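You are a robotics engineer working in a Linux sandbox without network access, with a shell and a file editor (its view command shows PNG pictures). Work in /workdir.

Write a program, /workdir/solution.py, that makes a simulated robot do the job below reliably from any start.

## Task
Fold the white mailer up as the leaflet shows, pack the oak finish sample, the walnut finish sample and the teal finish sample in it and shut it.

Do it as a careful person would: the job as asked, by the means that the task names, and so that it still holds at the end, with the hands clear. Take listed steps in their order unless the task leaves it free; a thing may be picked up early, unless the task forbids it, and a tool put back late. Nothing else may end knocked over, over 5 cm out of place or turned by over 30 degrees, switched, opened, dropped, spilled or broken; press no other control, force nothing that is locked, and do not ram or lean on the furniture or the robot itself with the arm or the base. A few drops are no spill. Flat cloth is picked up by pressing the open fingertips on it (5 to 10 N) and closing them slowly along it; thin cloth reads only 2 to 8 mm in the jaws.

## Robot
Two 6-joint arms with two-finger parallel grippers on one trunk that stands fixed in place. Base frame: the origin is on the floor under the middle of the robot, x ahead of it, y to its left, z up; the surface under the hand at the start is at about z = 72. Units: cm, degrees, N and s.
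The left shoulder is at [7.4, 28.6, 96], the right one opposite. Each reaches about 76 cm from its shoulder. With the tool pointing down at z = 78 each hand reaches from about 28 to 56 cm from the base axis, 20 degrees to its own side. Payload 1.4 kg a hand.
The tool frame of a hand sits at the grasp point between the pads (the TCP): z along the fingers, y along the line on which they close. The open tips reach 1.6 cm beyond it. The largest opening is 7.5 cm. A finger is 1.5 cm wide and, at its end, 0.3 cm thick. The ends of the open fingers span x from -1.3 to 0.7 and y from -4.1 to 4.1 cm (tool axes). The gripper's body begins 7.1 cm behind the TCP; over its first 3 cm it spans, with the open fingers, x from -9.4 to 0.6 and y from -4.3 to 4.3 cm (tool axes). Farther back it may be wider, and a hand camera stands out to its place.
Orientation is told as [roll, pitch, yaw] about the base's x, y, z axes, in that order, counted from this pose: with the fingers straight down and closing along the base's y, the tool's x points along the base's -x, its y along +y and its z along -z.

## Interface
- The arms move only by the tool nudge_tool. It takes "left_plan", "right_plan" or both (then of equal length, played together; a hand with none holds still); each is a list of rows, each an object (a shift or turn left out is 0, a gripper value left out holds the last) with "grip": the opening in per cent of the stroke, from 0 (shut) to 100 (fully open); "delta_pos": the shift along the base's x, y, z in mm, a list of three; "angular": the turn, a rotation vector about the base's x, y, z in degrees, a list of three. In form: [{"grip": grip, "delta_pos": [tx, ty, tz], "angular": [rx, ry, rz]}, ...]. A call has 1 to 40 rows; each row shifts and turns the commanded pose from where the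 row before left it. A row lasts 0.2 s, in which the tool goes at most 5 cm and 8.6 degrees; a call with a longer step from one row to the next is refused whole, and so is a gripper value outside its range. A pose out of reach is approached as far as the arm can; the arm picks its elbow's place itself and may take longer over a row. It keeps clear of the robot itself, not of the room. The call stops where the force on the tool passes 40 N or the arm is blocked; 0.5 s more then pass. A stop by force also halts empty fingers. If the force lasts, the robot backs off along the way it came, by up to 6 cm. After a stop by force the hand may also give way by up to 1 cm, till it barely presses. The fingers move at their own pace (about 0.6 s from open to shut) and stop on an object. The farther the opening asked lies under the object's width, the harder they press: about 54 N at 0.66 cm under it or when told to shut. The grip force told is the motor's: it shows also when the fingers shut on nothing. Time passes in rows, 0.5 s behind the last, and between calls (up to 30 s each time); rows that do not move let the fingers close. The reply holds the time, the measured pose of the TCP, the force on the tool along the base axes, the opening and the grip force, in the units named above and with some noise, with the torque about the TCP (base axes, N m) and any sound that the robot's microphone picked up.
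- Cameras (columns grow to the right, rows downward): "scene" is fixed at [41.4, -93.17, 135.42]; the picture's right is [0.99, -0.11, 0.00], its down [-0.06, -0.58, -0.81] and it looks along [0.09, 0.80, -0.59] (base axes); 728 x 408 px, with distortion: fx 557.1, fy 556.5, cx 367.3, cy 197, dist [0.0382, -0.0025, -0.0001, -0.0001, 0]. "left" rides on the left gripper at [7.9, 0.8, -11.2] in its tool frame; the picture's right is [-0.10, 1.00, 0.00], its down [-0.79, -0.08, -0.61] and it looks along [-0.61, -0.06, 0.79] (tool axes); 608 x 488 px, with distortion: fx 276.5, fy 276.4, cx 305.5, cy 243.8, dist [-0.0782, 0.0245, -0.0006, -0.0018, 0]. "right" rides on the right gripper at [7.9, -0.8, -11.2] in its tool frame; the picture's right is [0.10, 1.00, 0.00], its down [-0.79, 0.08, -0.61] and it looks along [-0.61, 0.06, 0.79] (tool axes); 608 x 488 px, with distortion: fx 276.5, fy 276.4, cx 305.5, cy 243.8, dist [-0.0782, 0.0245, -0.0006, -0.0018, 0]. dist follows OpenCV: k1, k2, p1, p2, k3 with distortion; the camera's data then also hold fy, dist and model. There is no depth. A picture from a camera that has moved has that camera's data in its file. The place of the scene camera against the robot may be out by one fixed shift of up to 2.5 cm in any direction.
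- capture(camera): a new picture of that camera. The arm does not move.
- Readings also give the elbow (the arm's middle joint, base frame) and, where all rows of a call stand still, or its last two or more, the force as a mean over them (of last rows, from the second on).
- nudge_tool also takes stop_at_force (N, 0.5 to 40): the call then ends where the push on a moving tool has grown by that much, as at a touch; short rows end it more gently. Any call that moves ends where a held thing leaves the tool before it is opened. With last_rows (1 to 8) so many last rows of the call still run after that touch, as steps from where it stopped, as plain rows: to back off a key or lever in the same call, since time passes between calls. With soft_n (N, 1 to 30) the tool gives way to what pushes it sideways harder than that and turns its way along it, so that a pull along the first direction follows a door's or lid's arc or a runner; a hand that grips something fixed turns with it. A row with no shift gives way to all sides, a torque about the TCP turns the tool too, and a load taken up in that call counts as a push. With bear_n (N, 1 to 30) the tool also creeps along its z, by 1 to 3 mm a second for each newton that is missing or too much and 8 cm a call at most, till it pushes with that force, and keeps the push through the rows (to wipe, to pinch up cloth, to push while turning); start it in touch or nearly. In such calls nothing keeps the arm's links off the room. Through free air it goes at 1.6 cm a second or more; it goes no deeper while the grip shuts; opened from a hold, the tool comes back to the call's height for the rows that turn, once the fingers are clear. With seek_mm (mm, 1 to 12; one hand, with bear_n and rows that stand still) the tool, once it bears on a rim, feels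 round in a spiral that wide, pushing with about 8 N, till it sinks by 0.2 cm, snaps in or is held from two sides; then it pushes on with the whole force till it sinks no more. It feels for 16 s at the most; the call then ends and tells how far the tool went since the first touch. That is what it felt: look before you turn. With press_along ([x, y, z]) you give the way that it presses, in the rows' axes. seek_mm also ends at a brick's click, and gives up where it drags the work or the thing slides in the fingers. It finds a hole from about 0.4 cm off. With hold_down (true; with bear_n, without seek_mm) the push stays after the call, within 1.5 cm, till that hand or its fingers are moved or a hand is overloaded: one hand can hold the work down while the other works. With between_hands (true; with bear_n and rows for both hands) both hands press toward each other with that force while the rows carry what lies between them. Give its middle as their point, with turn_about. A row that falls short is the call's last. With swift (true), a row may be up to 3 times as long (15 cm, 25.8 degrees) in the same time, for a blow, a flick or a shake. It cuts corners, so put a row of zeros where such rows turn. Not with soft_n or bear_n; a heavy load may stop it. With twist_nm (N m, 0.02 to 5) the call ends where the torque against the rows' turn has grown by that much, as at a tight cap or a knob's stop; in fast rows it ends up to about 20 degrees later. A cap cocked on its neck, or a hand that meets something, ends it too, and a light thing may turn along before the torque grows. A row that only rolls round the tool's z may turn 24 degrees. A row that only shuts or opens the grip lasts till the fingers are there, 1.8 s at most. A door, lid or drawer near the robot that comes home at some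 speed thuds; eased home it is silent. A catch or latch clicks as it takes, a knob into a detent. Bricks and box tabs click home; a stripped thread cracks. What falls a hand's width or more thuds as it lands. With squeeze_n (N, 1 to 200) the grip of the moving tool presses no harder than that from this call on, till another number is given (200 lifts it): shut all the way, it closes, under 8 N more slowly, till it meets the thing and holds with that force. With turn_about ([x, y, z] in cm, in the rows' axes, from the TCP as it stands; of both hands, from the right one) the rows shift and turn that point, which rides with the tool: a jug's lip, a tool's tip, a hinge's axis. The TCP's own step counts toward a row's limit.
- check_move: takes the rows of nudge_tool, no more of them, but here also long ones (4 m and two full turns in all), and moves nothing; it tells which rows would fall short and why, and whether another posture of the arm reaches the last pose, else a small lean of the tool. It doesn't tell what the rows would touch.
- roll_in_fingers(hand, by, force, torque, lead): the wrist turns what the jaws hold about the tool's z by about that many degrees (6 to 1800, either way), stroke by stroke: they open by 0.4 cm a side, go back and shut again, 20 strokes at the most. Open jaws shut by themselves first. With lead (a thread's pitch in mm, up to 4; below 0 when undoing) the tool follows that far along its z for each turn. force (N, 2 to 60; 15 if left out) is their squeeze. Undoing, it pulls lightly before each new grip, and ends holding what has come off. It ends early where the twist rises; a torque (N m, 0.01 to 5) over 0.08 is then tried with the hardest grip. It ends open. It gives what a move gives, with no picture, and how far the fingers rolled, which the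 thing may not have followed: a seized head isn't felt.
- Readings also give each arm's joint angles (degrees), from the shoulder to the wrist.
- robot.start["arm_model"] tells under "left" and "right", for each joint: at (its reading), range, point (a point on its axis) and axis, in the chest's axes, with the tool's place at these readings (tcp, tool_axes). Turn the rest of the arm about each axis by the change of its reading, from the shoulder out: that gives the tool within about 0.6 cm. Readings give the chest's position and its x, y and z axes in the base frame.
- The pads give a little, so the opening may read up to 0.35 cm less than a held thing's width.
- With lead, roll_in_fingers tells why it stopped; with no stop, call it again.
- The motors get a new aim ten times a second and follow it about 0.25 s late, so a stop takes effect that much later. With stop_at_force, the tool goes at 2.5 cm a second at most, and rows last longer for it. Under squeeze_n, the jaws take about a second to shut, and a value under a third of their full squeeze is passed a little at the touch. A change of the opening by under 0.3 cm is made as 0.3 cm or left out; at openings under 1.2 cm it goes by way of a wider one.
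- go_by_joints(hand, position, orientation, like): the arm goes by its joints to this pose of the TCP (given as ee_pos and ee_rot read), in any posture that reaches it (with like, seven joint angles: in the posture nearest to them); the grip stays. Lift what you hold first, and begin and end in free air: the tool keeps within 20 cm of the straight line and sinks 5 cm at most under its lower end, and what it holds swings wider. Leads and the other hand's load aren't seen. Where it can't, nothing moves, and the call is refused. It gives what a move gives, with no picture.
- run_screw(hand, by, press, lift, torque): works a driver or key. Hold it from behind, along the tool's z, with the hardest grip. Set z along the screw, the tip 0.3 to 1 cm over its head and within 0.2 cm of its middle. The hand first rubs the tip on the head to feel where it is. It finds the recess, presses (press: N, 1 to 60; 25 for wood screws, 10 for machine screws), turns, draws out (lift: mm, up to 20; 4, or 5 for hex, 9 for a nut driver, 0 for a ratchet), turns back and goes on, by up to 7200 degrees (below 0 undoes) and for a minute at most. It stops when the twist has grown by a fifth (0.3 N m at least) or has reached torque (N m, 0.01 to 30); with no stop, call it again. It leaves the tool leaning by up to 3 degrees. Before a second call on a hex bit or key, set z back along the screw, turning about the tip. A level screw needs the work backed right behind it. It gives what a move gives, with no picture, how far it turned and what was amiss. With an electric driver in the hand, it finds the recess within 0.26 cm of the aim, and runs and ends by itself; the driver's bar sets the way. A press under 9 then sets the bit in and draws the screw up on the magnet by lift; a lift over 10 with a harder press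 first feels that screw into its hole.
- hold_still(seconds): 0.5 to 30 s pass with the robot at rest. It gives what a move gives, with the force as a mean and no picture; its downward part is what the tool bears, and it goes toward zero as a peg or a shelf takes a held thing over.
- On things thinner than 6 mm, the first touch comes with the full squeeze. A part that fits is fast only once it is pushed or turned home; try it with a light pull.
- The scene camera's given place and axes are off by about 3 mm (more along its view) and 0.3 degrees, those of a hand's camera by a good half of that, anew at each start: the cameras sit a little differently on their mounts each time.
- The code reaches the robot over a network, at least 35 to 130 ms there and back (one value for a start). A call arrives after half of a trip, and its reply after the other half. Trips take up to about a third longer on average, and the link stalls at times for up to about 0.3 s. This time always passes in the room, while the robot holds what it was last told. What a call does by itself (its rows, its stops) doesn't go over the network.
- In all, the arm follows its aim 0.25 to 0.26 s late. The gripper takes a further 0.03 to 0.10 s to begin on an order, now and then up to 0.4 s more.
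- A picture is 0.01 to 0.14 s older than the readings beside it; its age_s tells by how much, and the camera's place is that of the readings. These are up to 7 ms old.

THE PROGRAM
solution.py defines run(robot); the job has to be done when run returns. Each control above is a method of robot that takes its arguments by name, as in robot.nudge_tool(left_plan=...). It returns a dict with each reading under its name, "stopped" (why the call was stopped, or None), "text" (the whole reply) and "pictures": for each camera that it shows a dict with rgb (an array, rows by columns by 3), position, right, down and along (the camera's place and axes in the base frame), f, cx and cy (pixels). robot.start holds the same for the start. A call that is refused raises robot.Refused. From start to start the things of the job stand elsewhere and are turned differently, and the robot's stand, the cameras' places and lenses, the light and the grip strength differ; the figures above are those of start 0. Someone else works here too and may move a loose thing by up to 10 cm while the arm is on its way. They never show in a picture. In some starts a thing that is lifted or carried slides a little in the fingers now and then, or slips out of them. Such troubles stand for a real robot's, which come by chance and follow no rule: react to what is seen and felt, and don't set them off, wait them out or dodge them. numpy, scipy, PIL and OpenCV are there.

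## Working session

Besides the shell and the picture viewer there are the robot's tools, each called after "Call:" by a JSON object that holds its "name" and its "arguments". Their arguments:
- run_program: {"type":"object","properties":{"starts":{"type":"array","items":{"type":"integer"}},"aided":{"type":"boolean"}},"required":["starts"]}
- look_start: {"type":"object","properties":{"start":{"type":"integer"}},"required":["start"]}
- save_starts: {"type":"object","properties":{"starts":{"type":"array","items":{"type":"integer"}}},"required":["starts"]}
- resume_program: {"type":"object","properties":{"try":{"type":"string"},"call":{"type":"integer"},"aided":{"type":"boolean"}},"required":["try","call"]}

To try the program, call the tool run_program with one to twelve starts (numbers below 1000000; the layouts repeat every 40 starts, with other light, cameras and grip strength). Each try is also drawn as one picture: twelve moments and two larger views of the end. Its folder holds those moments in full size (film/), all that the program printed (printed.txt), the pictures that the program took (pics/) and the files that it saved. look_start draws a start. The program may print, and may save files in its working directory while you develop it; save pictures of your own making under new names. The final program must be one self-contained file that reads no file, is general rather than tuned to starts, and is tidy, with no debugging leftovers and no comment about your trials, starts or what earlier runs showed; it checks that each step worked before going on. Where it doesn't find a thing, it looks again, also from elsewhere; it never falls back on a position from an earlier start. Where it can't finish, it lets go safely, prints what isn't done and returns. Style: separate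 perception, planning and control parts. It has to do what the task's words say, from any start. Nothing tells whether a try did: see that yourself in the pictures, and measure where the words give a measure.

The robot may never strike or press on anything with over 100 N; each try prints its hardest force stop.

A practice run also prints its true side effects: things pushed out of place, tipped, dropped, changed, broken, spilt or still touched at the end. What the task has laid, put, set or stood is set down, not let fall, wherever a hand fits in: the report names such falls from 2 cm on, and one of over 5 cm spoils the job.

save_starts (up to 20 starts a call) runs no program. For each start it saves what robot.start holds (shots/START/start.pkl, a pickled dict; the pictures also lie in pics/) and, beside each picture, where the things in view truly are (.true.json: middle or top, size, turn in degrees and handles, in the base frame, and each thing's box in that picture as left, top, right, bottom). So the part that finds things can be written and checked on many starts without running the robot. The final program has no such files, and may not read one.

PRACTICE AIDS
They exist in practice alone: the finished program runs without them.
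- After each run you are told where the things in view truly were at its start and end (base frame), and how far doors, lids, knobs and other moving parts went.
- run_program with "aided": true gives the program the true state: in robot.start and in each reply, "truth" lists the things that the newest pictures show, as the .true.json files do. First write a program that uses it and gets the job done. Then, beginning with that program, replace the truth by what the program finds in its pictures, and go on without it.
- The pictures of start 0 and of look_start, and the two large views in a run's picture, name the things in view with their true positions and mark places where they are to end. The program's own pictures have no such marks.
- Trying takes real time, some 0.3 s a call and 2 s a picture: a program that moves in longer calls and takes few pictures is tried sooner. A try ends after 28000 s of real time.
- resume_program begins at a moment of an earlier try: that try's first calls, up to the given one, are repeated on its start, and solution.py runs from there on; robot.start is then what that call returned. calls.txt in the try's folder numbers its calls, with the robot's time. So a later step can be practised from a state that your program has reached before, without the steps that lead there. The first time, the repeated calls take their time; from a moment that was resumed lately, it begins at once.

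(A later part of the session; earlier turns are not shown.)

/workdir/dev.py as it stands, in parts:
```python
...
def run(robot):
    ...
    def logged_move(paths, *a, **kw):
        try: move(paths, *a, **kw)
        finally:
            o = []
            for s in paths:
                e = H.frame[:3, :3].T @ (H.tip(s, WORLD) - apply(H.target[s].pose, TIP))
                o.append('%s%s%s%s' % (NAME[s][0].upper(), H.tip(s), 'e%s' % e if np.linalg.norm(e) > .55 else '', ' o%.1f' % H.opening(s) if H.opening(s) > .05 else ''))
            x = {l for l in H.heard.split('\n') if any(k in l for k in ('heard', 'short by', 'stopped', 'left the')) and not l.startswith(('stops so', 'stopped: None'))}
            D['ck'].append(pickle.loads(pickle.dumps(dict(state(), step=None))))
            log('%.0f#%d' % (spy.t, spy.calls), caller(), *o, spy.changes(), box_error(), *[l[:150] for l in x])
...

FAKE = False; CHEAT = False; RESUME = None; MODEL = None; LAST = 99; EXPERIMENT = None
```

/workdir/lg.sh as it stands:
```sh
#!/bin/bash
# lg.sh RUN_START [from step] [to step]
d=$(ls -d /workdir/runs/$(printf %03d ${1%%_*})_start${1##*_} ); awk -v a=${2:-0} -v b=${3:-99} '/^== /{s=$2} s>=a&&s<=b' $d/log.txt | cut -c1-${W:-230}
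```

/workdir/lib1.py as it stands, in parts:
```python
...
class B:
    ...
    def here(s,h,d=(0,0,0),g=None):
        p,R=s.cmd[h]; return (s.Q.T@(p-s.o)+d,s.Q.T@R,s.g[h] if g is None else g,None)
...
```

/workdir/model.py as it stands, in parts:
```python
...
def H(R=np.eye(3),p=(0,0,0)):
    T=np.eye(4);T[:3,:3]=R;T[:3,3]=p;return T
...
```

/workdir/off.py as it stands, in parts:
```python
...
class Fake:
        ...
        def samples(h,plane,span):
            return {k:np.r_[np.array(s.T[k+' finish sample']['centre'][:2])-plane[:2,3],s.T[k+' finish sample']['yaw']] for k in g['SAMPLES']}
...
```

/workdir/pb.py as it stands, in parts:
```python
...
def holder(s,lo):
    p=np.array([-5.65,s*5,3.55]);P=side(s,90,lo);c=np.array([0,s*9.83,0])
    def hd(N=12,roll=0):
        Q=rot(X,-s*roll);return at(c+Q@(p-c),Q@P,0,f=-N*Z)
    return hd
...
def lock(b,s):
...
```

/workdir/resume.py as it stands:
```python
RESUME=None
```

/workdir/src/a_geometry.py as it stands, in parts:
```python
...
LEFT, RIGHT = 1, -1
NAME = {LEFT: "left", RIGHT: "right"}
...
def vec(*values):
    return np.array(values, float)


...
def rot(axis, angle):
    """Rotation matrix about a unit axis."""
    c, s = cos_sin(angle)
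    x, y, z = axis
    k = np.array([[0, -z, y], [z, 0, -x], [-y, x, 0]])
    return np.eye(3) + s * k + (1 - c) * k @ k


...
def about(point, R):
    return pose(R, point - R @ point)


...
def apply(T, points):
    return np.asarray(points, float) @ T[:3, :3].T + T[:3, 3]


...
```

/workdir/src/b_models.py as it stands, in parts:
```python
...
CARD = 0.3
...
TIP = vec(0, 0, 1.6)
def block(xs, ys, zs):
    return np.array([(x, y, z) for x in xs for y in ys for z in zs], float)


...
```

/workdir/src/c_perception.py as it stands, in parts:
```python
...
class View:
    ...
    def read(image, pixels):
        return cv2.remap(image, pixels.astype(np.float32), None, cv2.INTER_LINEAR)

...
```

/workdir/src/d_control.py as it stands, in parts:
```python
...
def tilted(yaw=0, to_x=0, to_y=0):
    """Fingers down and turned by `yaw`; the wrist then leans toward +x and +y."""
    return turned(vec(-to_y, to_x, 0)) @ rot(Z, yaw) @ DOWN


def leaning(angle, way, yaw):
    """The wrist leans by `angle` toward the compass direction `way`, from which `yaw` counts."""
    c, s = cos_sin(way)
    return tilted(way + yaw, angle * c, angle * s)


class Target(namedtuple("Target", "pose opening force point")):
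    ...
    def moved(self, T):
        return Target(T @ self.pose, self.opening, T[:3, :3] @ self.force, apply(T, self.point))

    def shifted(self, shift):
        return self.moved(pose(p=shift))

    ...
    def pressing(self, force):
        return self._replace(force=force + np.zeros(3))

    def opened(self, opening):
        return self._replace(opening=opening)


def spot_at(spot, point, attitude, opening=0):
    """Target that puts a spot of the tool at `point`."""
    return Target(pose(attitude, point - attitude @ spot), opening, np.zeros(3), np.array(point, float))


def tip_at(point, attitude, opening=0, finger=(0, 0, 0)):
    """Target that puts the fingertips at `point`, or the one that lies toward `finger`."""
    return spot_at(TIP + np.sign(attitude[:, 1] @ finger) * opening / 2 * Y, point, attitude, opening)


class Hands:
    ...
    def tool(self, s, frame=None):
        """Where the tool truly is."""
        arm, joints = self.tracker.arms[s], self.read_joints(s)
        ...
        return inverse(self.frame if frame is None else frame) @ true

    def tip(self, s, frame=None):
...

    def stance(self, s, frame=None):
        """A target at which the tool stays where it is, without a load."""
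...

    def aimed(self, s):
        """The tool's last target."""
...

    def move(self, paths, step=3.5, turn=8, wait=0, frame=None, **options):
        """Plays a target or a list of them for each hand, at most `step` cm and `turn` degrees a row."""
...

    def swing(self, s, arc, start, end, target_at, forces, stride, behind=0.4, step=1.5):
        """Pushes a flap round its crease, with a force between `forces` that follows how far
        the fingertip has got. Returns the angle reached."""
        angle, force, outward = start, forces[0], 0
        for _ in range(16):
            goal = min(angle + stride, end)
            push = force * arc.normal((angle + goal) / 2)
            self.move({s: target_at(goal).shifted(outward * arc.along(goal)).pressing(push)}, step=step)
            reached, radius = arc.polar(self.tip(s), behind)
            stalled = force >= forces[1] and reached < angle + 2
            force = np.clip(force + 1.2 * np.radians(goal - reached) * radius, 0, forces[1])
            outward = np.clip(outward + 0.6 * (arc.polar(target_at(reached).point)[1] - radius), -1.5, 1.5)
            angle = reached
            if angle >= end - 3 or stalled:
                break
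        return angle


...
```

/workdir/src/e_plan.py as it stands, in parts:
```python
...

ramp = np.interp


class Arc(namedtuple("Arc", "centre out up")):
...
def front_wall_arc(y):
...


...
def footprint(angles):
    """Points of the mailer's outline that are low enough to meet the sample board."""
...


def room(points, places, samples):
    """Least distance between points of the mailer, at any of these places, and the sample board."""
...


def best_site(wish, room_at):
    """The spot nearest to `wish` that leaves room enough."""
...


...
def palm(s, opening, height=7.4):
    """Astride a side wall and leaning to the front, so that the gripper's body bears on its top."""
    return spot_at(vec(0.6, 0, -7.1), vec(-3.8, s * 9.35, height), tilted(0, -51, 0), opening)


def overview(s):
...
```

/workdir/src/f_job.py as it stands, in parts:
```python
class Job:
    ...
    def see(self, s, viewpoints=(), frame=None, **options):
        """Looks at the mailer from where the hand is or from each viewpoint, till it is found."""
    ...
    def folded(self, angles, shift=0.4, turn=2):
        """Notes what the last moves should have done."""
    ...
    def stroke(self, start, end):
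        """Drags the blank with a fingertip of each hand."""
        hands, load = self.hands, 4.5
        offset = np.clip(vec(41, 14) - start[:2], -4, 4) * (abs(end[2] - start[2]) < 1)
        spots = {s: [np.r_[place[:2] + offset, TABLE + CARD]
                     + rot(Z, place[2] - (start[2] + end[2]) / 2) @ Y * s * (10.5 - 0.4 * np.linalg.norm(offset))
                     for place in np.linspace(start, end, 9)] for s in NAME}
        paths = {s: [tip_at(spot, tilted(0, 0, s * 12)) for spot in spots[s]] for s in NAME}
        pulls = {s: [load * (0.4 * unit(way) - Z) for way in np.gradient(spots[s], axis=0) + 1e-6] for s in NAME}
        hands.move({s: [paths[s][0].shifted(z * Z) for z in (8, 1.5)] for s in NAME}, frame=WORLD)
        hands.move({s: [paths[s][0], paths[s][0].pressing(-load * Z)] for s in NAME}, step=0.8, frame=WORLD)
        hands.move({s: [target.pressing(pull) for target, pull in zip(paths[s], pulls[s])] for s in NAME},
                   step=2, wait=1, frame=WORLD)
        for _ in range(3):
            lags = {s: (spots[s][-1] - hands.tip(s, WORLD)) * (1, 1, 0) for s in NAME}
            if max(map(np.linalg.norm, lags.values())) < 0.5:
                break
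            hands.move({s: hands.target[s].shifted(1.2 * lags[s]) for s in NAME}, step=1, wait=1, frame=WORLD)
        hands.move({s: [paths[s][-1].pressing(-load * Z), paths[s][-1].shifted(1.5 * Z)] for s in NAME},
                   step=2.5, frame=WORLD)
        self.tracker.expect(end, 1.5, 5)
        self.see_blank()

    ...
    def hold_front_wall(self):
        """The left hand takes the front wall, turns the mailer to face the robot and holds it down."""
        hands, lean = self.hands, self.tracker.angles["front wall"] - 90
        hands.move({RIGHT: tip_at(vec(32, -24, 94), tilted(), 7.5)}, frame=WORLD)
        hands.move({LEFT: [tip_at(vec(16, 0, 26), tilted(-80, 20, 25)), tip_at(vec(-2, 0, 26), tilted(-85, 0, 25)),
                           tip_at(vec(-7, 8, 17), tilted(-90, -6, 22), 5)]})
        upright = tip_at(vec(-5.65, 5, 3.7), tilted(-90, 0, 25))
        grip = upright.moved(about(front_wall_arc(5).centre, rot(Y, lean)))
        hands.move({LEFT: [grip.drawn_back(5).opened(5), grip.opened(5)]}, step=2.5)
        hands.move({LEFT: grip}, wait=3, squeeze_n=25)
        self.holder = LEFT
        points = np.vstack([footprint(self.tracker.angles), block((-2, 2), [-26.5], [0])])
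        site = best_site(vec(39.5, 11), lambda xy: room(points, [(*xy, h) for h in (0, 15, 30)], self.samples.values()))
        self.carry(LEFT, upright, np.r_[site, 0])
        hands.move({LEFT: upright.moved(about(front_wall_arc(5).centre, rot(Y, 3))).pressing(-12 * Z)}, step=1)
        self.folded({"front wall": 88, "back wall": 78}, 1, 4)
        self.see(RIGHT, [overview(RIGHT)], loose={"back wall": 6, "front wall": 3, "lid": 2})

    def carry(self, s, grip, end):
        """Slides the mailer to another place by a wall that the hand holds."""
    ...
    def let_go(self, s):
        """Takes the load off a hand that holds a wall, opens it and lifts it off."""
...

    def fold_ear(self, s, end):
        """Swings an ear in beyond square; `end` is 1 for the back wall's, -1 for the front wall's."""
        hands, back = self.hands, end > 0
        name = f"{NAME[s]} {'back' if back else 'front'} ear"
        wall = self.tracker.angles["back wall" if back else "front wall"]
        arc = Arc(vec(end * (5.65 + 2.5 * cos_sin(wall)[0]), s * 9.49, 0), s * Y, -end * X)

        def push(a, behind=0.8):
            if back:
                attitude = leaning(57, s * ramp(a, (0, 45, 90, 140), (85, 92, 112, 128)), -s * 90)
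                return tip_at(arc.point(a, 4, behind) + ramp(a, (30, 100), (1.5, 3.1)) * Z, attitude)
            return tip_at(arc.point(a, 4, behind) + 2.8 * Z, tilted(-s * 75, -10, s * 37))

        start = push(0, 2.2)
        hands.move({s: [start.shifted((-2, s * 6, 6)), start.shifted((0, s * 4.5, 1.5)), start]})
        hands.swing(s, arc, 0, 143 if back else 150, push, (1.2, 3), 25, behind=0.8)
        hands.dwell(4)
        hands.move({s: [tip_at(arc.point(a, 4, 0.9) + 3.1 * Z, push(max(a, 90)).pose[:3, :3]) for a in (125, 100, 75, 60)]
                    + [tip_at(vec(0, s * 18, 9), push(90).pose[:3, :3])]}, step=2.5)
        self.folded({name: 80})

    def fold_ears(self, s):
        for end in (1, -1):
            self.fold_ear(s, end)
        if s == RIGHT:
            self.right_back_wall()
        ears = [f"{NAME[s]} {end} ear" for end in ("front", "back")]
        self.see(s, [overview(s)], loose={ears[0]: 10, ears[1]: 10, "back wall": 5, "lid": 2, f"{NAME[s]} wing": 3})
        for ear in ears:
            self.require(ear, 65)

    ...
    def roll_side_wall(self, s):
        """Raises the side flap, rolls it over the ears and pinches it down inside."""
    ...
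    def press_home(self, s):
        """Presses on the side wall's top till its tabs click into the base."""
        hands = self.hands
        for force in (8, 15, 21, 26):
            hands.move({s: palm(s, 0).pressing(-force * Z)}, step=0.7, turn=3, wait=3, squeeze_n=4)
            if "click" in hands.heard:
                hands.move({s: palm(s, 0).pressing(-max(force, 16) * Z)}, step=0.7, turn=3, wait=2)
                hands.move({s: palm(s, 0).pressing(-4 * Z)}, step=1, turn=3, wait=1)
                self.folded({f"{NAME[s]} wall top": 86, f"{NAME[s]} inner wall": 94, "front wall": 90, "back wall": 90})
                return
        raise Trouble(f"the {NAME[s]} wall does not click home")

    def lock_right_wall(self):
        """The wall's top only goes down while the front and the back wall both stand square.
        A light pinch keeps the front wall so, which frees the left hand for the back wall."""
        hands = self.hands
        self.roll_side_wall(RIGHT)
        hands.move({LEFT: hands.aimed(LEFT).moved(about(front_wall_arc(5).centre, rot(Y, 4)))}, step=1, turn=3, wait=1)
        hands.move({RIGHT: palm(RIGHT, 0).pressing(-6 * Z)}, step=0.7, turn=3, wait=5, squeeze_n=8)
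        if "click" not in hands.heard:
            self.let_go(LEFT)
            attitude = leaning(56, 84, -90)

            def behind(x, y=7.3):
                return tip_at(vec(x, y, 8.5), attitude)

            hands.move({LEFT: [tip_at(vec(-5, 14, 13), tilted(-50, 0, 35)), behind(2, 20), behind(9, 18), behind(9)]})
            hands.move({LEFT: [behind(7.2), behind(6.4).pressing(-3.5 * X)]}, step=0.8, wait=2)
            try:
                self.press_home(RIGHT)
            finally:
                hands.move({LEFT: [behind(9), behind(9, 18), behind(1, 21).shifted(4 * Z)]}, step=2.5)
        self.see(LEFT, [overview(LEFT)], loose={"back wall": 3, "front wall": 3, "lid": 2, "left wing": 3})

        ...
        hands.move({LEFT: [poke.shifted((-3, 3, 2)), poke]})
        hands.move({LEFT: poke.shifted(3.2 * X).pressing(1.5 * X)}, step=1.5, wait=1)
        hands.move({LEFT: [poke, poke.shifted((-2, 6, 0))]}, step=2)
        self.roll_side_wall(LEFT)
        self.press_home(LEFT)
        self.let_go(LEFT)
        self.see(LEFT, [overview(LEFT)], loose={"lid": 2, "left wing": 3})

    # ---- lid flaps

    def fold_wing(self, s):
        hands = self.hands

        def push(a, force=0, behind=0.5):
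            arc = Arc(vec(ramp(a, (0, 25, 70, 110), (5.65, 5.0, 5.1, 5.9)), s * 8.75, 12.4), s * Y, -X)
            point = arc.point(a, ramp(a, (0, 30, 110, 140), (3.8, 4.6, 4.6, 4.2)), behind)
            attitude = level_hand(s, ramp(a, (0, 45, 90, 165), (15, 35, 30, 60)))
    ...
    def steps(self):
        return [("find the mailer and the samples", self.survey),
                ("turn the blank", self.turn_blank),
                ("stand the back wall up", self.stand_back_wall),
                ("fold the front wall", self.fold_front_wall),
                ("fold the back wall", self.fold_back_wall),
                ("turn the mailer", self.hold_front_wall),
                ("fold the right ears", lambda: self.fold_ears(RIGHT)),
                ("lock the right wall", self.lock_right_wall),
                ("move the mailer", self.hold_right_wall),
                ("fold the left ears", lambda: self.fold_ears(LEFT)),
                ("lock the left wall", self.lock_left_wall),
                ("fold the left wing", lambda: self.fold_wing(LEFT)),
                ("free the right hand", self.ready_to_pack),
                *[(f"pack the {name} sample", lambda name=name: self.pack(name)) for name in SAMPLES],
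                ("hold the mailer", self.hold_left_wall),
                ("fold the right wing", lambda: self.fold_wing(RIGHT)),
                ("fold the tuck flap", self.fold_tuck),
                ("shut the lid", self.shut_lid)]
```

```bash
cd /workdir
python - <<'E'
import re
p='src/f_job.py'; s=open(p).read()
a=s.index("    def lock_right_wall(self):"); b=s.index("    # ---- lid flaps")
new='''    def clamp_ears(self):
        """A side wall only locks while the front and the back wall both stand all but square.
        The left hand sets the front wall. The right takes both its ears at a measured height
        and so draws the back wall upright as its fingertips go down to the floor."""
        hands, angles = self.hands, self.tracker.angles
        front = about(front_wall_arc(5).centre, rot(Y, SQUARE - angles["front wall"]))
        floor = spot_at(vec(0.65, 0, 1.6), vec(0.9, -9.49, CARD), tilted(0, -39, 0))
        astride = floor.shifted(-0.35 * Y).opened(4.5)
        hands.move({LEFT: hands.aimed(LEFT).moved(front), RIGHT: [astride.shifted((-2, 0, 10)), astride.shifted(2 * Z)]})
        hands.hover(RIGHT, astride, np.clip((SQUARE + 0.3 - angles["back wall"]) / 11.2, 0.2, 1.2))
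        hands.move({RIGHT: hands.aimed(RIGHT).opened(1.2)}, wait=1)
        hands.move({RIGHT: hands.aimed(RIGHT).opened(0)}, wait=4, squeeze_n=4)
        hands.move({RIGHT: floor.pressing(-10 * Z)}, step=0.5, turn=3, wait=2)
        hands.move({RIGHT: floor.pressing(-12 * Z)}, step=0.5, turn=3, wait=3, squeeze_n=200)
        self.let_go(LEFT)
        self.holder = RIGHT
        self.folded({"front wall": SQUARE, "back wall": SQUARE, "right front ear": 90, "right back ear": 90})
        self.see(LEFT, [overview(LEFT)], loose={"back wall": 4, "front wall": 4, "lid": 2, "left wing": 3})

    def poke_wing(self, s):
        """Pushes a wing that leans forward out of the side flap's way."""
        poke = tip_at(vec(2.5, s * 13, 12.3), leaning(42, s * 125, -s * 90))
        self.hands.move({s: [poke.shifted((-3, s * 3, 2)), poke]})
        self.hands.move({s: poke.shifted(3.2 * X).pressing(1.5 * X)}, step=1.5, wait=1)
        self.hands.move({s: [poke, poke.shifted((-2, s * 6, 0))]}, step=2)

    def lock_wall(self, s):
        """Rolls a side wall over and locks it; the hand stays there as the holder."""
        hands, angles = self.hands, self.tracker.angles
        if angles[f"{NAME[s]} wing"] + angles["back wall"] + angles["lid"] > 91:
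            self.poke_wing(s)
        self.roll_side_wall(s)
        self.press_home(s)
        grip = hands.stance(s).opened(0)
        hands.move({s: grip}, step=1, turn=3, wait=3, squeeze_n=30)
        hands.move({s: grip.pressing(-12 * Z)}, step=0.8, turn=3, wait=1)
        self.let_go(-s)
        self.holder = s
        self.see(-s, [overview(-s)], loose={"lid": 2, f"{NAME[-s]} wing": 3})

    def move_to_middle(self):
        """The right hand takes the mailer to where both arms reach it well."""
        hands = self.hands
        grip = hands.aimed(RIGHT).pressing(0)
        points = np.vstack([footprint(self.tracker.angles), block((-6, 6), [-12], [0])])
        site = best_site(vec(42, 7), lambda xy: room(points, [(*xy, 0)], self.samples.values()))
        self.carry(RIGHT, grip, np.r_[site, 0])
        hands.move({RIGHT: grip.pressing(-12 * Z)}, step=0.8, turn=3, wait=1)
        self.folded({}, 1, 3)
        self.see(LEFT, [overview(LEFT)], loose={"lid": 2, "left wing": 3})

'''
s=s[:a]+new+s[b:]
a=s.index('                ("lock the right wall"'); b=s.index('                ("fold the left wing"')
s=s[:a]+'''                ("set the long walls square", self.clamp_ears),
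                ("fold the left ears", lambda: self.fold_ears(LEFT)),
                ("lock the left wall", lambda: self.lock_wall(LEFT)),
                ("lock the right wall", lambda: self.lock_wall(RIGHT)),
                ("move the mailer", self.move_to_middle),
'''+s[b:]
s=s.replace("rot(Y, 3))).pressing(-12 * Z)","rot(Y, -1))).pressing(-12 * Z)")
s=s.replace("hands, load = self.hands, 4.5","hands, load = self.hands, 9")
open(p,'w').write(s)
p='src/e_plan.py'; s=open(p).read()
s=s.replace("ramp = np.interp\n","ramp = np.interp\nSQUARE = 87.8      # angle of the front and the back wall that leaves a side wall most room\n")
open(p,'w').write(s)
p='src/d_control.py'; s=open(p).read()
s=s.replace('''    def swing(self''','''    def hover(self, s, target, height):
        """Touches down at a spot and rises till the fingertips are just `height` over it."""
        for _ in range(3):
            self.move({s: [target.shifted(Z), target.pressing(-3 * Z)]}, step=0.7, turn=3, wait=1, squeeze_n=200)
            wanted = self.tip(s)[2] + height
            lift = wanted - apply(target.pose, TIP)[2]
            for _ in range(5):
                self.move({s: target.shifted(lift * Z)}, step=0.5, wait=1)
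                short = wanted - self.tip(s)[2]
                if short < 0.08:
                    break
                lift += min(short, 0.4)
            if short > -0.17:
                return

    def swing(self''')
open(p,'w').write(s)
p='dev.py'; s=open(p).read()
s=s.replace("o.append('%s%s%s%s' % (NAME[s][0].upper(), H.tip(s),","o.append('%s%s%s%s%s' % (NAME[s][0].upper(), H.tip(s), 'l%.0f' % np.degrees(np.arccos(-H.tool(s)[2, 2])) if LEAN else '',").replace("FAKE = False;","LEAN = True; FAKE = False;")
open(p,'w').write(s)
E
python build.py cheat && timeout 300 python off.py 21 2>&1 | tail -30; python build.py cheat resume=72_21:7
```

```text
!! stand_bac:995 arms 2.2 rail f1 r[45 75 35 31 73 70] [41. 11. 80.]
!! fold_fron:1039 arms 2.3 f2 f1 r[35 54 89  4 69 61] [41. 11. 80.]
!! let_go:1109 arms 1.8 root m5 l[ 18  12 128  31  66 -70] [40. 11.  0.]
!! clamp_ear:1214 arms 2.4 root m5 l[  9   7 109  59  80  -5] [40. 11.  0.]
   fold_ear:1129 lean9 
Stopped, as the left wall does not click home. Not done: lock the left wall, lock the right wall, move the mailer, fold the left wing, free the right hand, pack the oak sample, pack the walnut sample, pack the teal sample, hold the mailer, fold the right wing, fold the tuck flap, shut the lid.
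time 266
resume 072_start21 call 135
```

```bash
cd /workdir && cat off.py | cut -c1-260; grep -n "click" fake.py | head
```

```text
"""offline check: off.py START [-v] [seed]"""
import sys,pickle,numpy as np,os,glob
sys.path.insert(0,'/workdir/tmp')
import model as M; from geo import truth,start,mframe
from scipy.spatial.transform import Rotation as Rot
PLAT=dict(p=M.box((-20,15),(-36,36),(79,85.3)))
VERB='-v' in sys.argv;CARDS='-c' in sys.argv
class Fake:
    class Refused(Exception): pass
    def __init__(s,n,seed):
        st=start(n);s.start=st;s.T=truth(n);s.t=0;s.seed=seed;s.out=[];s.hist=[]
        s.P={h:M.H(M.rmat(st[h+'_ee_rot']),st[h+'_ee_pos']) for h in M.KIN}; s.q={h:np.delete(st[h+'_joint angles'],2) for h in M.KIN}; s.o={h:7.5 for h in M.KIN}
    def attach(s,job,g):
        s.job=job;s.g=g;tr=job.tracker;c,a=mframe(s.T);p=np.r_[c,g['wrap'](np.degrees(a)+90)]
        if s.seed: tr.state[3:]+=np.random.default_rng(s.seed).normal(size=36)*np.tile(g['Arm'].SPREAD,2)
        ex=tr.expect
        def expect(*a): ex(*a);tr.state[:3]=p;tr.expect=ex
        tr.expect=expect
        def samples(h,plane,span):
            return {k:np.r_[np.array(s.T[k+' finish sample']['centre'][:2])-plane[:2,3],s.T[k+' finish sample']['yaw']] for k in g['SAMPLES']}
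        job.eyes.samples=samples
        aim=g['Arm'].aim;s.miss=s.lean=0
        def aim0(arm,goal,force,point,joints,error):
            c,j=aim(arm,goal,force*0,point,joints,error);T=arm.true_tool(j+arm.sag(j),error)
            s.miss=max(s.miss,np.linalg.norm(g['apply'](T@g['inverse'](goal),point)-point));s.lean=max(s.lean,np.linalg.norm(g['turn_vector'](T[:3,:3]@goal[:3,:3].T)));return c,j
        g['Arm'].aim=aim0
    def reply(s):
        r=dict(t=round(s.t,1),stopped=None,text='',pictures={})
        for h in M.KIN:
            r.update({h+'_ee_pos':s.P[h][:3,3].copy(),h+'_ee_rot':Rot.from_matrix(s.P[h][:3,:3]@M.R0).as_euler('xyz',degrees=True),h+'_opening':s.o[h],h+'_joint angles':np.insert(s.q[h],2,0)})
        w=s.g['caller']() or ''
        if w.startswith(('pick','pack')): r['right_opening']=max(5.2,s.o['right'])
        if w.startswith('press_home'): r['text']='click'
        return r
    def hold_still(s,seconds): s.t+=seconds;return s.reply()
    def nudge_tool(s,left_plan=None,right_plan=None,**kw):
        pl={h:p for h,p in (('left',left_plan),('right',right_plan)) if p}; n=len(next(iter(pl.values()))); s.t+=0.2*n+0.6;g=s.g;tr=s.job.tracker
        cl=(99,'','');pc=(99,'');err=0;low=(99,'');lim={h:99 for h in pl};cards={};S_={'left':1,'right':-1}
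        PP=g['panel_poses'](tr.angles);ob={k:M.ap(g['on_table'](tr.place)@PP[k],[[x,y,z] for x,y in P.outline for z in(0,.3)]) for k,P in g['PANELS'].items()}
        ob.update({k:M.ap(g['on_table'](v),M.box((-4,4),(-2.6,2.6),(0,3))) for k,v in s.job.samples.items() if k not in s.job.packed})
        for i in range(n):
            for h,p in pl.items():
                r=p[i];T=s.P[h];T[:3,3]+=np.array(r.get('delta_pos',[0,0,0]))/10;T[:3,:3]=Rot.from_rotvec(r.get('angular',[0,0,0]),degrees=True).as_matrix()@T[:3,:3]
                if 'grip' in r: s.o[h]=r['grip']*0.075
                s.q[h],e=M.KIN[h].ik(T,s.q[h]);err=max(err,e);lim[h]=min(lim[h],np.abs(s.q[h][:,None]-M.KIN[h].lim).min())
            if i%2==0 or i==n-1:
                S={h:M.arm_shapes(h,s.q[h],s.o[h]) for h in M.KIN}
                cl=min(cl,M.clearance(S['left'],S['right'],skip=()))
                for h in pl:
                    pc=min(pc,M.clearance({k:v for k,v in S[h].items() if k not in('upper','elbow')},PLAT,skip=())[:2])
                    pc=min(pc,(min(v[:,0].min() for k,v in S[h].items() if k in('cam','rod','motor','m5','rail'))-11,'x11'))
                    arm=tr.arms[S_[h]];Tt=arm.true_tool(s.q[h]+arm.sag(s.q[h]),tr.error(S_[h]));hs={k:M.ap(Tt,v) for k,v in M.hand_shapes(s.o[h]).items()}
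                    low=min(low,min((v[:,2].min()-72,k) for k,v in hs.items() if k not in('f1','f2')))
                    if CARDS:
                        for k,v in ob.items():
                            d=M.clearance(hs,{k:v},skip=())
                            if d[0]<.6: key=h[0]+'.'+(k if ' ' not in k else ''.join(w[0] for w in k.split()))+('' if d[1] in('f1','f2') else ':'+d[1]);cards[key]=min(cards.get(key,9),d[0])
        bad=err>0.1 or s.miss>.3 or cl[0]<2.5 or pc[0]<2 or low[0]<0.5
        if bad or VERB or cards or s.lean>2: print('!!' if bad else '  ',g['caller'](),*(['ik%.1f'%err]*bool(err>.1)+['miss%.1f'%s.miss]*bool(s.miss>.3)+['lean%.0f'%s.lean]*bool(s.lean>2)+['arms %.1f %s %s'%cl]*(cl[0]<4)+['plat %.1f %s'%pc]*bool(pc[0]<3)+['low
        s.miss=s.lean=0
        return s.reply()
if __name__=='__main__':
    a=[int(x) for x in sys.argv[1:] if x[0]!='-'];os.chdir('/tmp');open('log.txt','w')
    src=''.join(open(f).read() for f in sorted(glob.glob('/workdir/src/[a-z]_*.py')))+open('/workdir/dev.py').read()+'FAKE=True\n'
    f=Fake(a[0],a[1] if len(a)>1 else 0);g={};exec(compile(src,'/workdir/solution.py','exec'),g);g['run'](f);print('time',round(f.t))
```

Call:
{"name": "resume_program", "arguments": {"try": "072_start21", "call": 135, "aided": true}}

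```text
start 21: the program ran to its end; ended at 352 s after 53 calls; force stops 0; side effects: sample mailer is still touched; sample mailer right front ear is still touched; sample mailer right back ear is still touched; sample mailer left front ear is still touched; picture: runs/080_start21/film.png
truly, at the start (base frame, cm): white mailer middle [40.7, 5.3, 72.1], turned -67.0 degrees; oak finish sample middle [36.9, -24.5, 74.2], turned -94.0 degrees; white mailer inside top [41.0, 5.5, 72.3], turned -67.0 degrees; walnut finish sample middle [45.8, -25.0, 74.2], turned -94.0 degrees; teal finish sample middle [54.8, -25.6, 74.2], turned -94.0 degrees; white mailer front wall middle [32.5, 1.8, 72.1], turned to 0.0 degrees (shut 90.0, open 0.0); white mailer left front ear middle [27.9, 12.9, 72.1], turned to -0.0 degrees (shut 90.0, open 0.0); sample board middle [45.8, -25.0, 72.7], turned -94.0 degrees; white mailer right front ear middle [37.3, -9.2, 72.1], turned to -0.0 degrees (shut 90.0, open 0.0); white mailer left outer wall middle [35.5, 17.3, 72.1], turned to -0.0 degrees (shut 90.0, open 0.0); white mailer right inner wall middle [48.6, -13.3, 72.1], turned to 0.0 degrees (shut 90.0, open 0.0); white mailer left wall top middle [34.1, 20.6, 72.1], turned to 0.0 degrees (shut 90.0, open 0.0); white mailer right wall top middle [47.2, -10.0, 72.1], turned to 0.0 degrees (shut 90.0, open 0.0); white mailer right outer wall middle [45.8, -6.7, 72.1], turned to -0.0 degrees (shut 90.0, open 0.0); white mailer left inner wall middle [32.7, 23.9, 72.1], turned to 0.0 degrees (shut 90.0, open 0.0); white mailer back wall middle [48.9, 8.8, 72.1], turned to -0.0 degrees (shut 90.0, open 0.0)
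truly, at the end (base frame, cm): white mailer middle [40.2, 10.9, 72.2], turned -90.0 degrees; oak finish sample middle [36.9, -24.5, 74.2], turned -94.0 degrees; white mailer inside top [40.6, 10.9, 72.4], turned -90.0 degrees; walnut finish sample middle [45.8, -25.0, 74.2], turned -94.0 degrees; teal finish sample middle [54.8, -25.6, 74.2], turned -94.0 degrees; white mailer left back ear middle [43.4, 21.4, 75.4], turned to 67.2 degrees (shut 90.0, open 0.0); white mailer right back ear middle [43.3, 1.4, 75.4], turned to 89.7 degrees (shut 90.0, open 0.0); white mailer right front ear middle [37.2, 1.4, 75.2], turned to 89.6 degrees (shut 90.0, open 0.0); white mailer right outer wall middle [40.3, -2.2, 72.3], turned to 0.5 degrees (shut 90.0, open 0.0); white mailer left front ear middle [37.0, 20.6, 75.2], turned to 85.6 degrees (shut 90.0, open 0.0); white mailer left outer wall middle [40.1, 24.0, 72.2], turned to 0.2 degrees (shut 90.0, open 0.0); white mailer right wall top middle [40.3, -5.8, 72.3], turned to 0.0 degrees (shut 90.0, open 0.0); white mailer left wall top middle [40.0, 27.6, 72.4], turned to 29.2 degrees (shut 90.0, open 0.0); white mailer left lid wing middle [45.5, 22.1, 84.3], turned to 0.0 degrees (shut 90.0, open 0.0); white mailer back wall middle [45.8, 11.0, 75.6], turned to 90.2 degrees (shut 90.0, open 0.0); white mailer right inner wall middle [40.3, -9.3, 72.3], turned to 0.0 degrees (shut 90.0, open 0.0)
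truly, parts that move: white mailer front wall turns from 90 (shut) to 0 (open) degrees: 0 at the start, 0 to 92.6 on the way, 88.6 at the end; white mailer left front ear turns from 90 (shut) to 0 (open) degrees: -0 at the start, -1.3 to 147.9 on the way, 85.6 at the end; white mailer right front ear turns from 90 (shut) to 0 (open) degrees: -0 at the start, -0 to 111.7 on the way, 89.6 at the end; white mailer left outer wall turns from 90 (shut) to 0 (open) degrees: -0 at the start, -0 to 11.3 on the way, 0.2 at the end; white mailer right inner wall turns from 90 (shut) to 0 (open) degrees: 0 at the start, 0 to 0 on the way, 0 at the end; white mailer left wall top turns from 90 (shut) to 0 (open) degrees: 0 at the start, 0 to 29.2 on the way, 29.2 at the end; white mailer right wall top turns from 90 (shut) to 0 (open) degrees: 0 at the start, 0 to 0 on the way, 0 at the end; white mailer right outer wall turns from 90 (shut) to 0 (open) degrees: -0 at the start, -0 to 10.9 on the way, 0.5 at the end
Stopped, as stopped in row 7 (left hand): the arm was blocked; the commanded pose is now the measured one. Not done: lock the left wall, lock the right wall, move the mailer, fold the left wing, free the right hand, pack the oak sample, pack the walnut sample, pack the teal sample, hold the mailer, fold the right wing, fold the tuck flap, shut the lid.
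```

```bash
cd /workdir && ./lg.sh 80_21 | cut -c1-170
```

```text
== 7 set the long walls square call 135
258#136 clamp_ear:1205 L[-5.6 5.1 3.7]l25 o0.2 R[1.9 -9.8 2.6]l39 o4.5 fw=88 rfe=88
260#137 clamp_ear:1206 R[1.6 -10. 0.7]l39 o4.5
262#138 clamp_ear:1206 R[1.6 -9.9 0.8]l39e[0.2 -0.1 -0.5] o4.5
263#139 clamp_ear:1206 R[1.6 -10. 1.]l39e[0.2 -0.2 -0.7] o4.5
264#140 clamp_ear:1206 R[1.6 -9.9 1.4]l39e[0.2 -0. -0.6] o4.5
266#141 clamp_ear:1207 R[1.7 -9.9 1.5]l39e[0.3 -0.1 -0.5] o1.2 rbe=80
268#142 clamp_ear:1208 R[1.6 -9.5 1.6]l39 o0.3 rbe=89
272#143 clamp_ear:1209 R[1.3 -9.3 0.7]l38 o0.3 bw=90
274#144 clamp_ear:1210 R[1.3 -9.2 0.7]l38 o0.2 rfe=89
275#145 let_go:1107 L[-5.8 5.1 3.6]l25 o0.2
277#146 let_go:1108 L[-5.6 5. 3.7]l25 o3.0
278#147 let_go:1109 L[-5.6 6.2 9.4]l25 o3.0
281#148 clamp_ear:1214 L[-6.8 11.8 19.1]l11 o7.5
LOOK 0 left share 0.97 score 144 [39.7 11. 0.5] B[-0.1 -0.1 -0.] bw 90/90 fw 88/88 lid 1/0 lw 0/0
== 8 fold the left ears call 149
284#150 fold_ear:1129 L[7.8 13.5 1.7]l57
285#151 fold_ear:1130 L[3.8 13.1 1.]l57e[-0.9 -0.3 -0.5] lbe=39
286#152 fold_ear:1130 L[2.9 12.1 2.]l56 lbe=57
288#153 fold_ear:1130 L[1.6 10.9 2.6]l57 lbe=78
289#154 fold_ear:1130 L[1.4 9. 3.]l57 lbe=100
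290#155 fold_ear:1130 L[2. 7.4 3.1]l57 lbe=122
291#156 fold_ear:1130 L[2.6 6.9 3.2]l57 lbe=132
298#158 fold_ear:1132 L[-0.1 17.7 8.7]l57
302#159 fold_ear:1129 L[-7.8 13.4 3.]l39
303#160 fold_ear:1130 L[-5. 13. 3.1]l39e[-0.2 -0.4 0.3] lbe=76 lfe=26
304#161 fold_ear:1130 L[-3.6 12.3 3.]l39e[-0.7 -0.5 0.2] lfe=49
305#162 fold_ear:1130 L[-2. 11.2 2.9]l39e[-0.5 -0.3 0.1] lfe=74
306#163 fold_ear:1130 L[-1.5 9.1 2.9]l39 lfe=105
307#164 fold_ear:1130 L[-2.2 7.1 2.7]l38 lfe=134
308#165 fold_ear:1130 L[-2.8 6.2 2.7]l38 lfe=148
315#167 fold_ear:1132 L[-0.2 18.1 9.]l38
318#168 fold_ears:1142 L[-6.9 12.1 19.3]l11 o7.5
LOOK 1 left share 0.95 score 162 [39.6 10.8 0.2] B[0. 0. 0.4] lfe 84/? lbe 76/? bw 90/90 lid 0/0 lw 0/0
== 9 lock the left wall call 169
320#170 roll_side:1168 L[-0.2 25.6 3.3]l42
323#171 roll_side:1169 R[1.5 -9.5 0.8]l40 o0.2 L[-0.2 25.6 1.1]l42 row=11 tilt11
324#172 roll_side:1170 L[-0.3 21.1 0.6]l42 tilt11
327#173 roll_side:1171 R[1.6 -9. 0.7]l38 o0.2 liw=7 low=11 lwt=8 row=1
329#174 roll_side:1172 L[0. 10. 11.2]l40 lfe=85
330#175 roll_side:1175 L[-0.1 8.9 10.4]l39e[-0.3 -0.9 0.1] o3.0
332#176 roll_side:1175 L[-0.5 8.6 9.]l34e[-0.6 -0.6 -0.4] o5.0 low=-0
332#177 roll_side:1175 L[-0.9 8.9 7.7]l30e[-1. 0.1 -0.6] o6.5
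334#178 roll_side:1175 L[-1.4 9.1 5.9]l29e[-1.4 0.6 -0.8] o6.5 lwt=29
335#179 roll_side:1177 L[-1. 8.9 4.3]l30e[-1.3 0.6 -0.7] o5.5
336#180 roll_side:1177 L[-0.4 8.8 3.2]l32e[-0.7 0.2 -0.4] o4.2
337#181 roll_side:1177 L[-0.1 9. 2.7]l32 o2.6
338#182 roll_side:1179 L[0.1 8.9 1.8]l33 o3.2 lbe=73
340#183 roll_side:1180 L[0.1 9.5 1.7]l32 o0.2 lbe=75 lfe=91 liw=-1
343#184 roll_side:1181 L[3.3 9.2 3.4]l51 o1.5 lbe=67 lfe=85
345#185 press_hom:1189 L[3.9 9.3 3.]l53e[0.5 -0. 0.6] lfe=92
347#186 press_hom:1189 L[4.1 9.3 3.]l53e[0.8 -0. 0.6]
350#187 press_hom:1189 L[4.1 9.4 2.8]l54e[0.7 0.1 0.4]
352#188 press_hom:1189 L[4.3 9.5 2.8]l54e[1. 0.1 0.5] lfe=86 B[0.5 0.1 0.4] stopped in row 7 (left hand): the arm was blocked; the commanded pose is now the measured one
!! TROUBLE stopped in row 7 (left hand): the arm was blocked; the commanded pose is now the measured one
END t 352 cpu 1 bw=90 fw=88 lbe=67 rbe=89 rfe=89 rw=1 lfe=86 row=1 liw=-1 low=-0 lwt=29
```

```bash
cd /workdir
python - <<'E'
p='src/f_job.py'; s=open(p).read()
s=s.replace('''    def fold_ear(self, s, end):''','''    def fold_ear(self, s, end, beyond=150):''')
s=s.replace('''        def push(a, behind=0.8):
            if back:''','''        offset = 0.25 if back else 0.7

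        def push(a, behind=offset):
            if back:''')
s=s.replace('''        start = push(0, 2.2)
        hands.move({s: [start.shifted((-2, s * 6, 6)), start.shifted((0, s * 4.5, 1.5)), start]})
        hands.swing(s, arc, 0, 143 if back else 150, push, (1.2, 3), 25, behind=0.8)
''','''        angle = self.tracker.angles[name]
        start = push(angle, 2.2)
        hands.move({s: [start.shifted((-2, s * 6, 6)), start.shifted((0, s * 4.5, 1.5)), start]})
        hands.swing(s, arc, angle, beyond, push, (1.2, 3), 25, behind=offset)
''')
s=s.replace('''        self.folded({name: 80})
''','''        self.folded({name: 0.58 * beyond})
''')
s=s.replace('''        for end in (1, -1):
            self.fold_ear(s, end)
''','''        self.fold_ear(s, 1, 150 if s == LEFT else 133)
        self.fold_ear(s, -1)
''')
s=s.replace('''        hands.move({RIGHT: hands.aimed(RIGHT).opened(1.2)}, wait=1)
        hands.move({RIGHT: hands.aimed(RIGHT).opened(0)}, wait=4, squeeze_n=4)
''','''        here = hands.stance(RIGHT)
        hands.move({RIGHT: [here, here.opened(1.2)]}, wait=1)
        hands.move({RIGHT: here.opened(0)}, wait=4, squeeze_n=4)
''')
s=s.replace("for force in (8, 15, 21, 26):","for force in (8, 15, 22):")
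s=s.replace('''        self.holder = s
        self.see(-s, [overview(-s)], loose={"lid": 2, f"{NAME[-s]} wing": 3})
''','''        self.holder = s
        self.see(-s, [overview(-s)], loose={"lid": 2, f"{NAME[-s]} wing": 3, f"{NAME[-s]} back ear": 8})
''')
s=s.replace('''                ("lock the right wall",''','''                ("fold the right back ear home", lambda: self.fold_ear(RIGHT, 1)),
                ("lock the right wall",''')
open(p,'w').write(s)
p='src/e_plan.py'; s=open(p).read()
s=s.replace("tilted(0, -51, 0), opening)","tilted(0, -47, 0), opening)")
open(p,'w').write(s)
p='src/d_control.py'; s=open(p).read()
s=s.replace("if short < 0.08:","if short < 0.12:").replace("lift += min(short, 0.4)","lift += min(short, 0.35)")
open(p,'w').write(s)
E
sed -i "s/w.startswith('press_home')/w.startswith('press_hom')/" off.py
python build.py cheat && timeout 300 python off.py 21 2>&1 | tail -30; python build.py cheat resume=80_21:8
```

```text
!! stand_bac:995 arms 2.2 rail f1 r[45 75 35 31 73 70] [41. 11. 80.]
!! fold_fron:1039 arms 2.3 f2 f1 r[35 54 89  4 69 61] [41. 11. 80.]
!! let_go:1109 arms 1.8 root m5 l[ 18  12 128  31  66 -70] [40. 11.  0.]
!! clamp_ear:1218 arms 2.4 root m5 l[  9   7 109  59  80  -5] [40. 11.  0.]
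   fold_ear:1132 lean9 
!! shut_lid:1404 arms 2.1 cam rail r[ 50  25 139 -39  78 -93] [42.  7.  0.]
The mailer is folded, packed and shut.
time 509
resume 080_start21 call 149
```

Call:
{"name": "resume_program", "arguments": {"try": "080_start21", "call": 149, "aided": true}}

```text
start 21: the program ran to its end; ended at 638 s after 170 calls; force stops 0; side effects: none; picture: runs/081_start21/film.png
truly, at the start (base frame, cm): white mailer middle [40.7, 5.3, 72.1], turned -67.0 degrees; oak finish sample middle [36.9, -24.5, 74.2], turned -94.0 degrees; white mailer inside top [41.0, 5.5, 72.3], turned -67.0 degrees; walnut finish sample middle [45.8, -25.0, 74.2], turned -94.0 degrees; teal finish sample middle [54.8, -25.6, 74.2], turned -94.0 degrees; white mailer front wall middle [32.5, 1.8, 72.1], turned to 0.0 degrees (shut 90.0, open 0.0); white mailer left front ear middle [27.9, 12.9, 72.1], turned to -0.0 degrees (shut 90.0, open 0.0); sample board middle [45.8, -25.0, 72.7], turned -94.0 degrees; white mailer right front ear middle [37.3, -9.2, 72.1], turned to -0.0 degrees (shut 90.0, open 0.0); white mailer left outer wall middle [35.5, 17.3, 72.1], turned to -0.0 degrees (shut 90.0, open 0.0); white mailer right inner wall middle [48.6, -13.3, 72.1], turned to 0.0 degrees (shut 90.0, open 0.0); white mailer left wall top middle [34.1, 20.6, 72.1], turned to 0.0 degrees (shut 90.0, open 0.0); white mailer right wall top middle [47.2, -10.0, 72.1], turned to 0.0 degrees (shut 90.0, open 0.0); white mailer right outer wall middle [45.8, -6.7, 72.1], turned to -0.0 degrees (shut 90.0, open 0.0); white mailer left inner wall middle [32.7, 23.9, 72.1], turned to 0.0 degrees (shut 90.0, open 0.0); white mailer back wall middle [48.9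, 8.8, 72.1], turned to -0.0 degrees (shut 90.0, open 0.0)
truly, at the end (base frame, cm): white mailer middle [43.0, 7.5, 72.1], turned -89.0 degrees; white mailer left wall top middle [42.8, 17.0, 78.7], turned to 83.9 degrees (shut 90.0, open 0.0); white mailer right wall top middle [43.2, -2.0, 78.7], turned to 80.8 degrees (shut 90.0, open 0.0); white mailer left lid wing middle [42.4, 16.1, 77.9], turned to 91.4 degrees (shut 90.0, open 0.0); white mailer right lid wing middle [42.7, -1.0, 77.9], turned to 95.2 degrees (shut 90.0, open 0.0); white mailer tuck flap middle [37.8, 7.3, 78.8], turned to 102.4 degrees (shut 90.0, open 0.0); white mailer lid middle [43.2, 7.5, 80.2], turned to 72.6 degrees (shut 90.0, open 0.0); white mailer left inner wall middle [42.8, 16.6, 75.5], turned to 95.4 degrees (shut 90.0, open 0.0); white mailer left outer wall middle [42.8, 17.3, 75.4], turned to 89.6 degrees (shut 90.0, open 0.0); white mailer right inner wall middle [43.2, -1.7, 75.6], turned to 98.5 degrees (shut 90.0, open 0.0); white mailer right outer wall middle [43.2, -2.4, 75.4], turned to 89.6 degrees (shut 90.0, open 0.0); white mailer front wall middle [37.3, 7.3, 75.4], turned to 89.3 degrees (shut 90.0, open 0.0); white mailer back wall middle [48.6, 7.6, 75.4], turned to 91.1 degrees (shut 90.0, open 0.0); sample board middle [45.8, -25.0, 72.7], turned -94.0 degrees
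truly, parts that move: white mailer front wall turns from 90 (shut) to 0 (open) degrees: 0 at the start, 0 to 92.6 on the way, 89.3 at the end; white mailer left front ear turns from 90 (shut) to 0 (open) degrees: -0 at the start, -1.3 to 148.5 on the way, 89.5 at the end; white mailer right front ear turns from 90 (shut) to 0 (open) degrees: -0 at the start, -0 to 111.7 on the way, 89.5 at the end; white mailer left outer wall turns from 90 (shut) to 0 (open) degrees: -0 at the start, -0 to 90.4 on the way, 89.6 at the end; white mailer right inner wall turns from 90 (shut) to 0 (open) degrees: 0 at the start, 0 to 107.8 on the way, 98.5 at the end; white mailer left wall top turns from 90 (shut) to 0 (open) degrees: 0 at the start, 0 to 99.1 on the way, 83.9 at the end; white mailer right wall top turns from 90 (shut) to 0 (open) degrees: 0 at the start, 0 to 98.5 on the way, 80.8 at the end; white mailer right outer wall turns from 90 (shut) to 0 (open) degrees: -0 at the start, -0 to 90.4 on the way, 89.6 at the end
Stopped, as the lid is not folded far enough. Not done: shut the lid.
```

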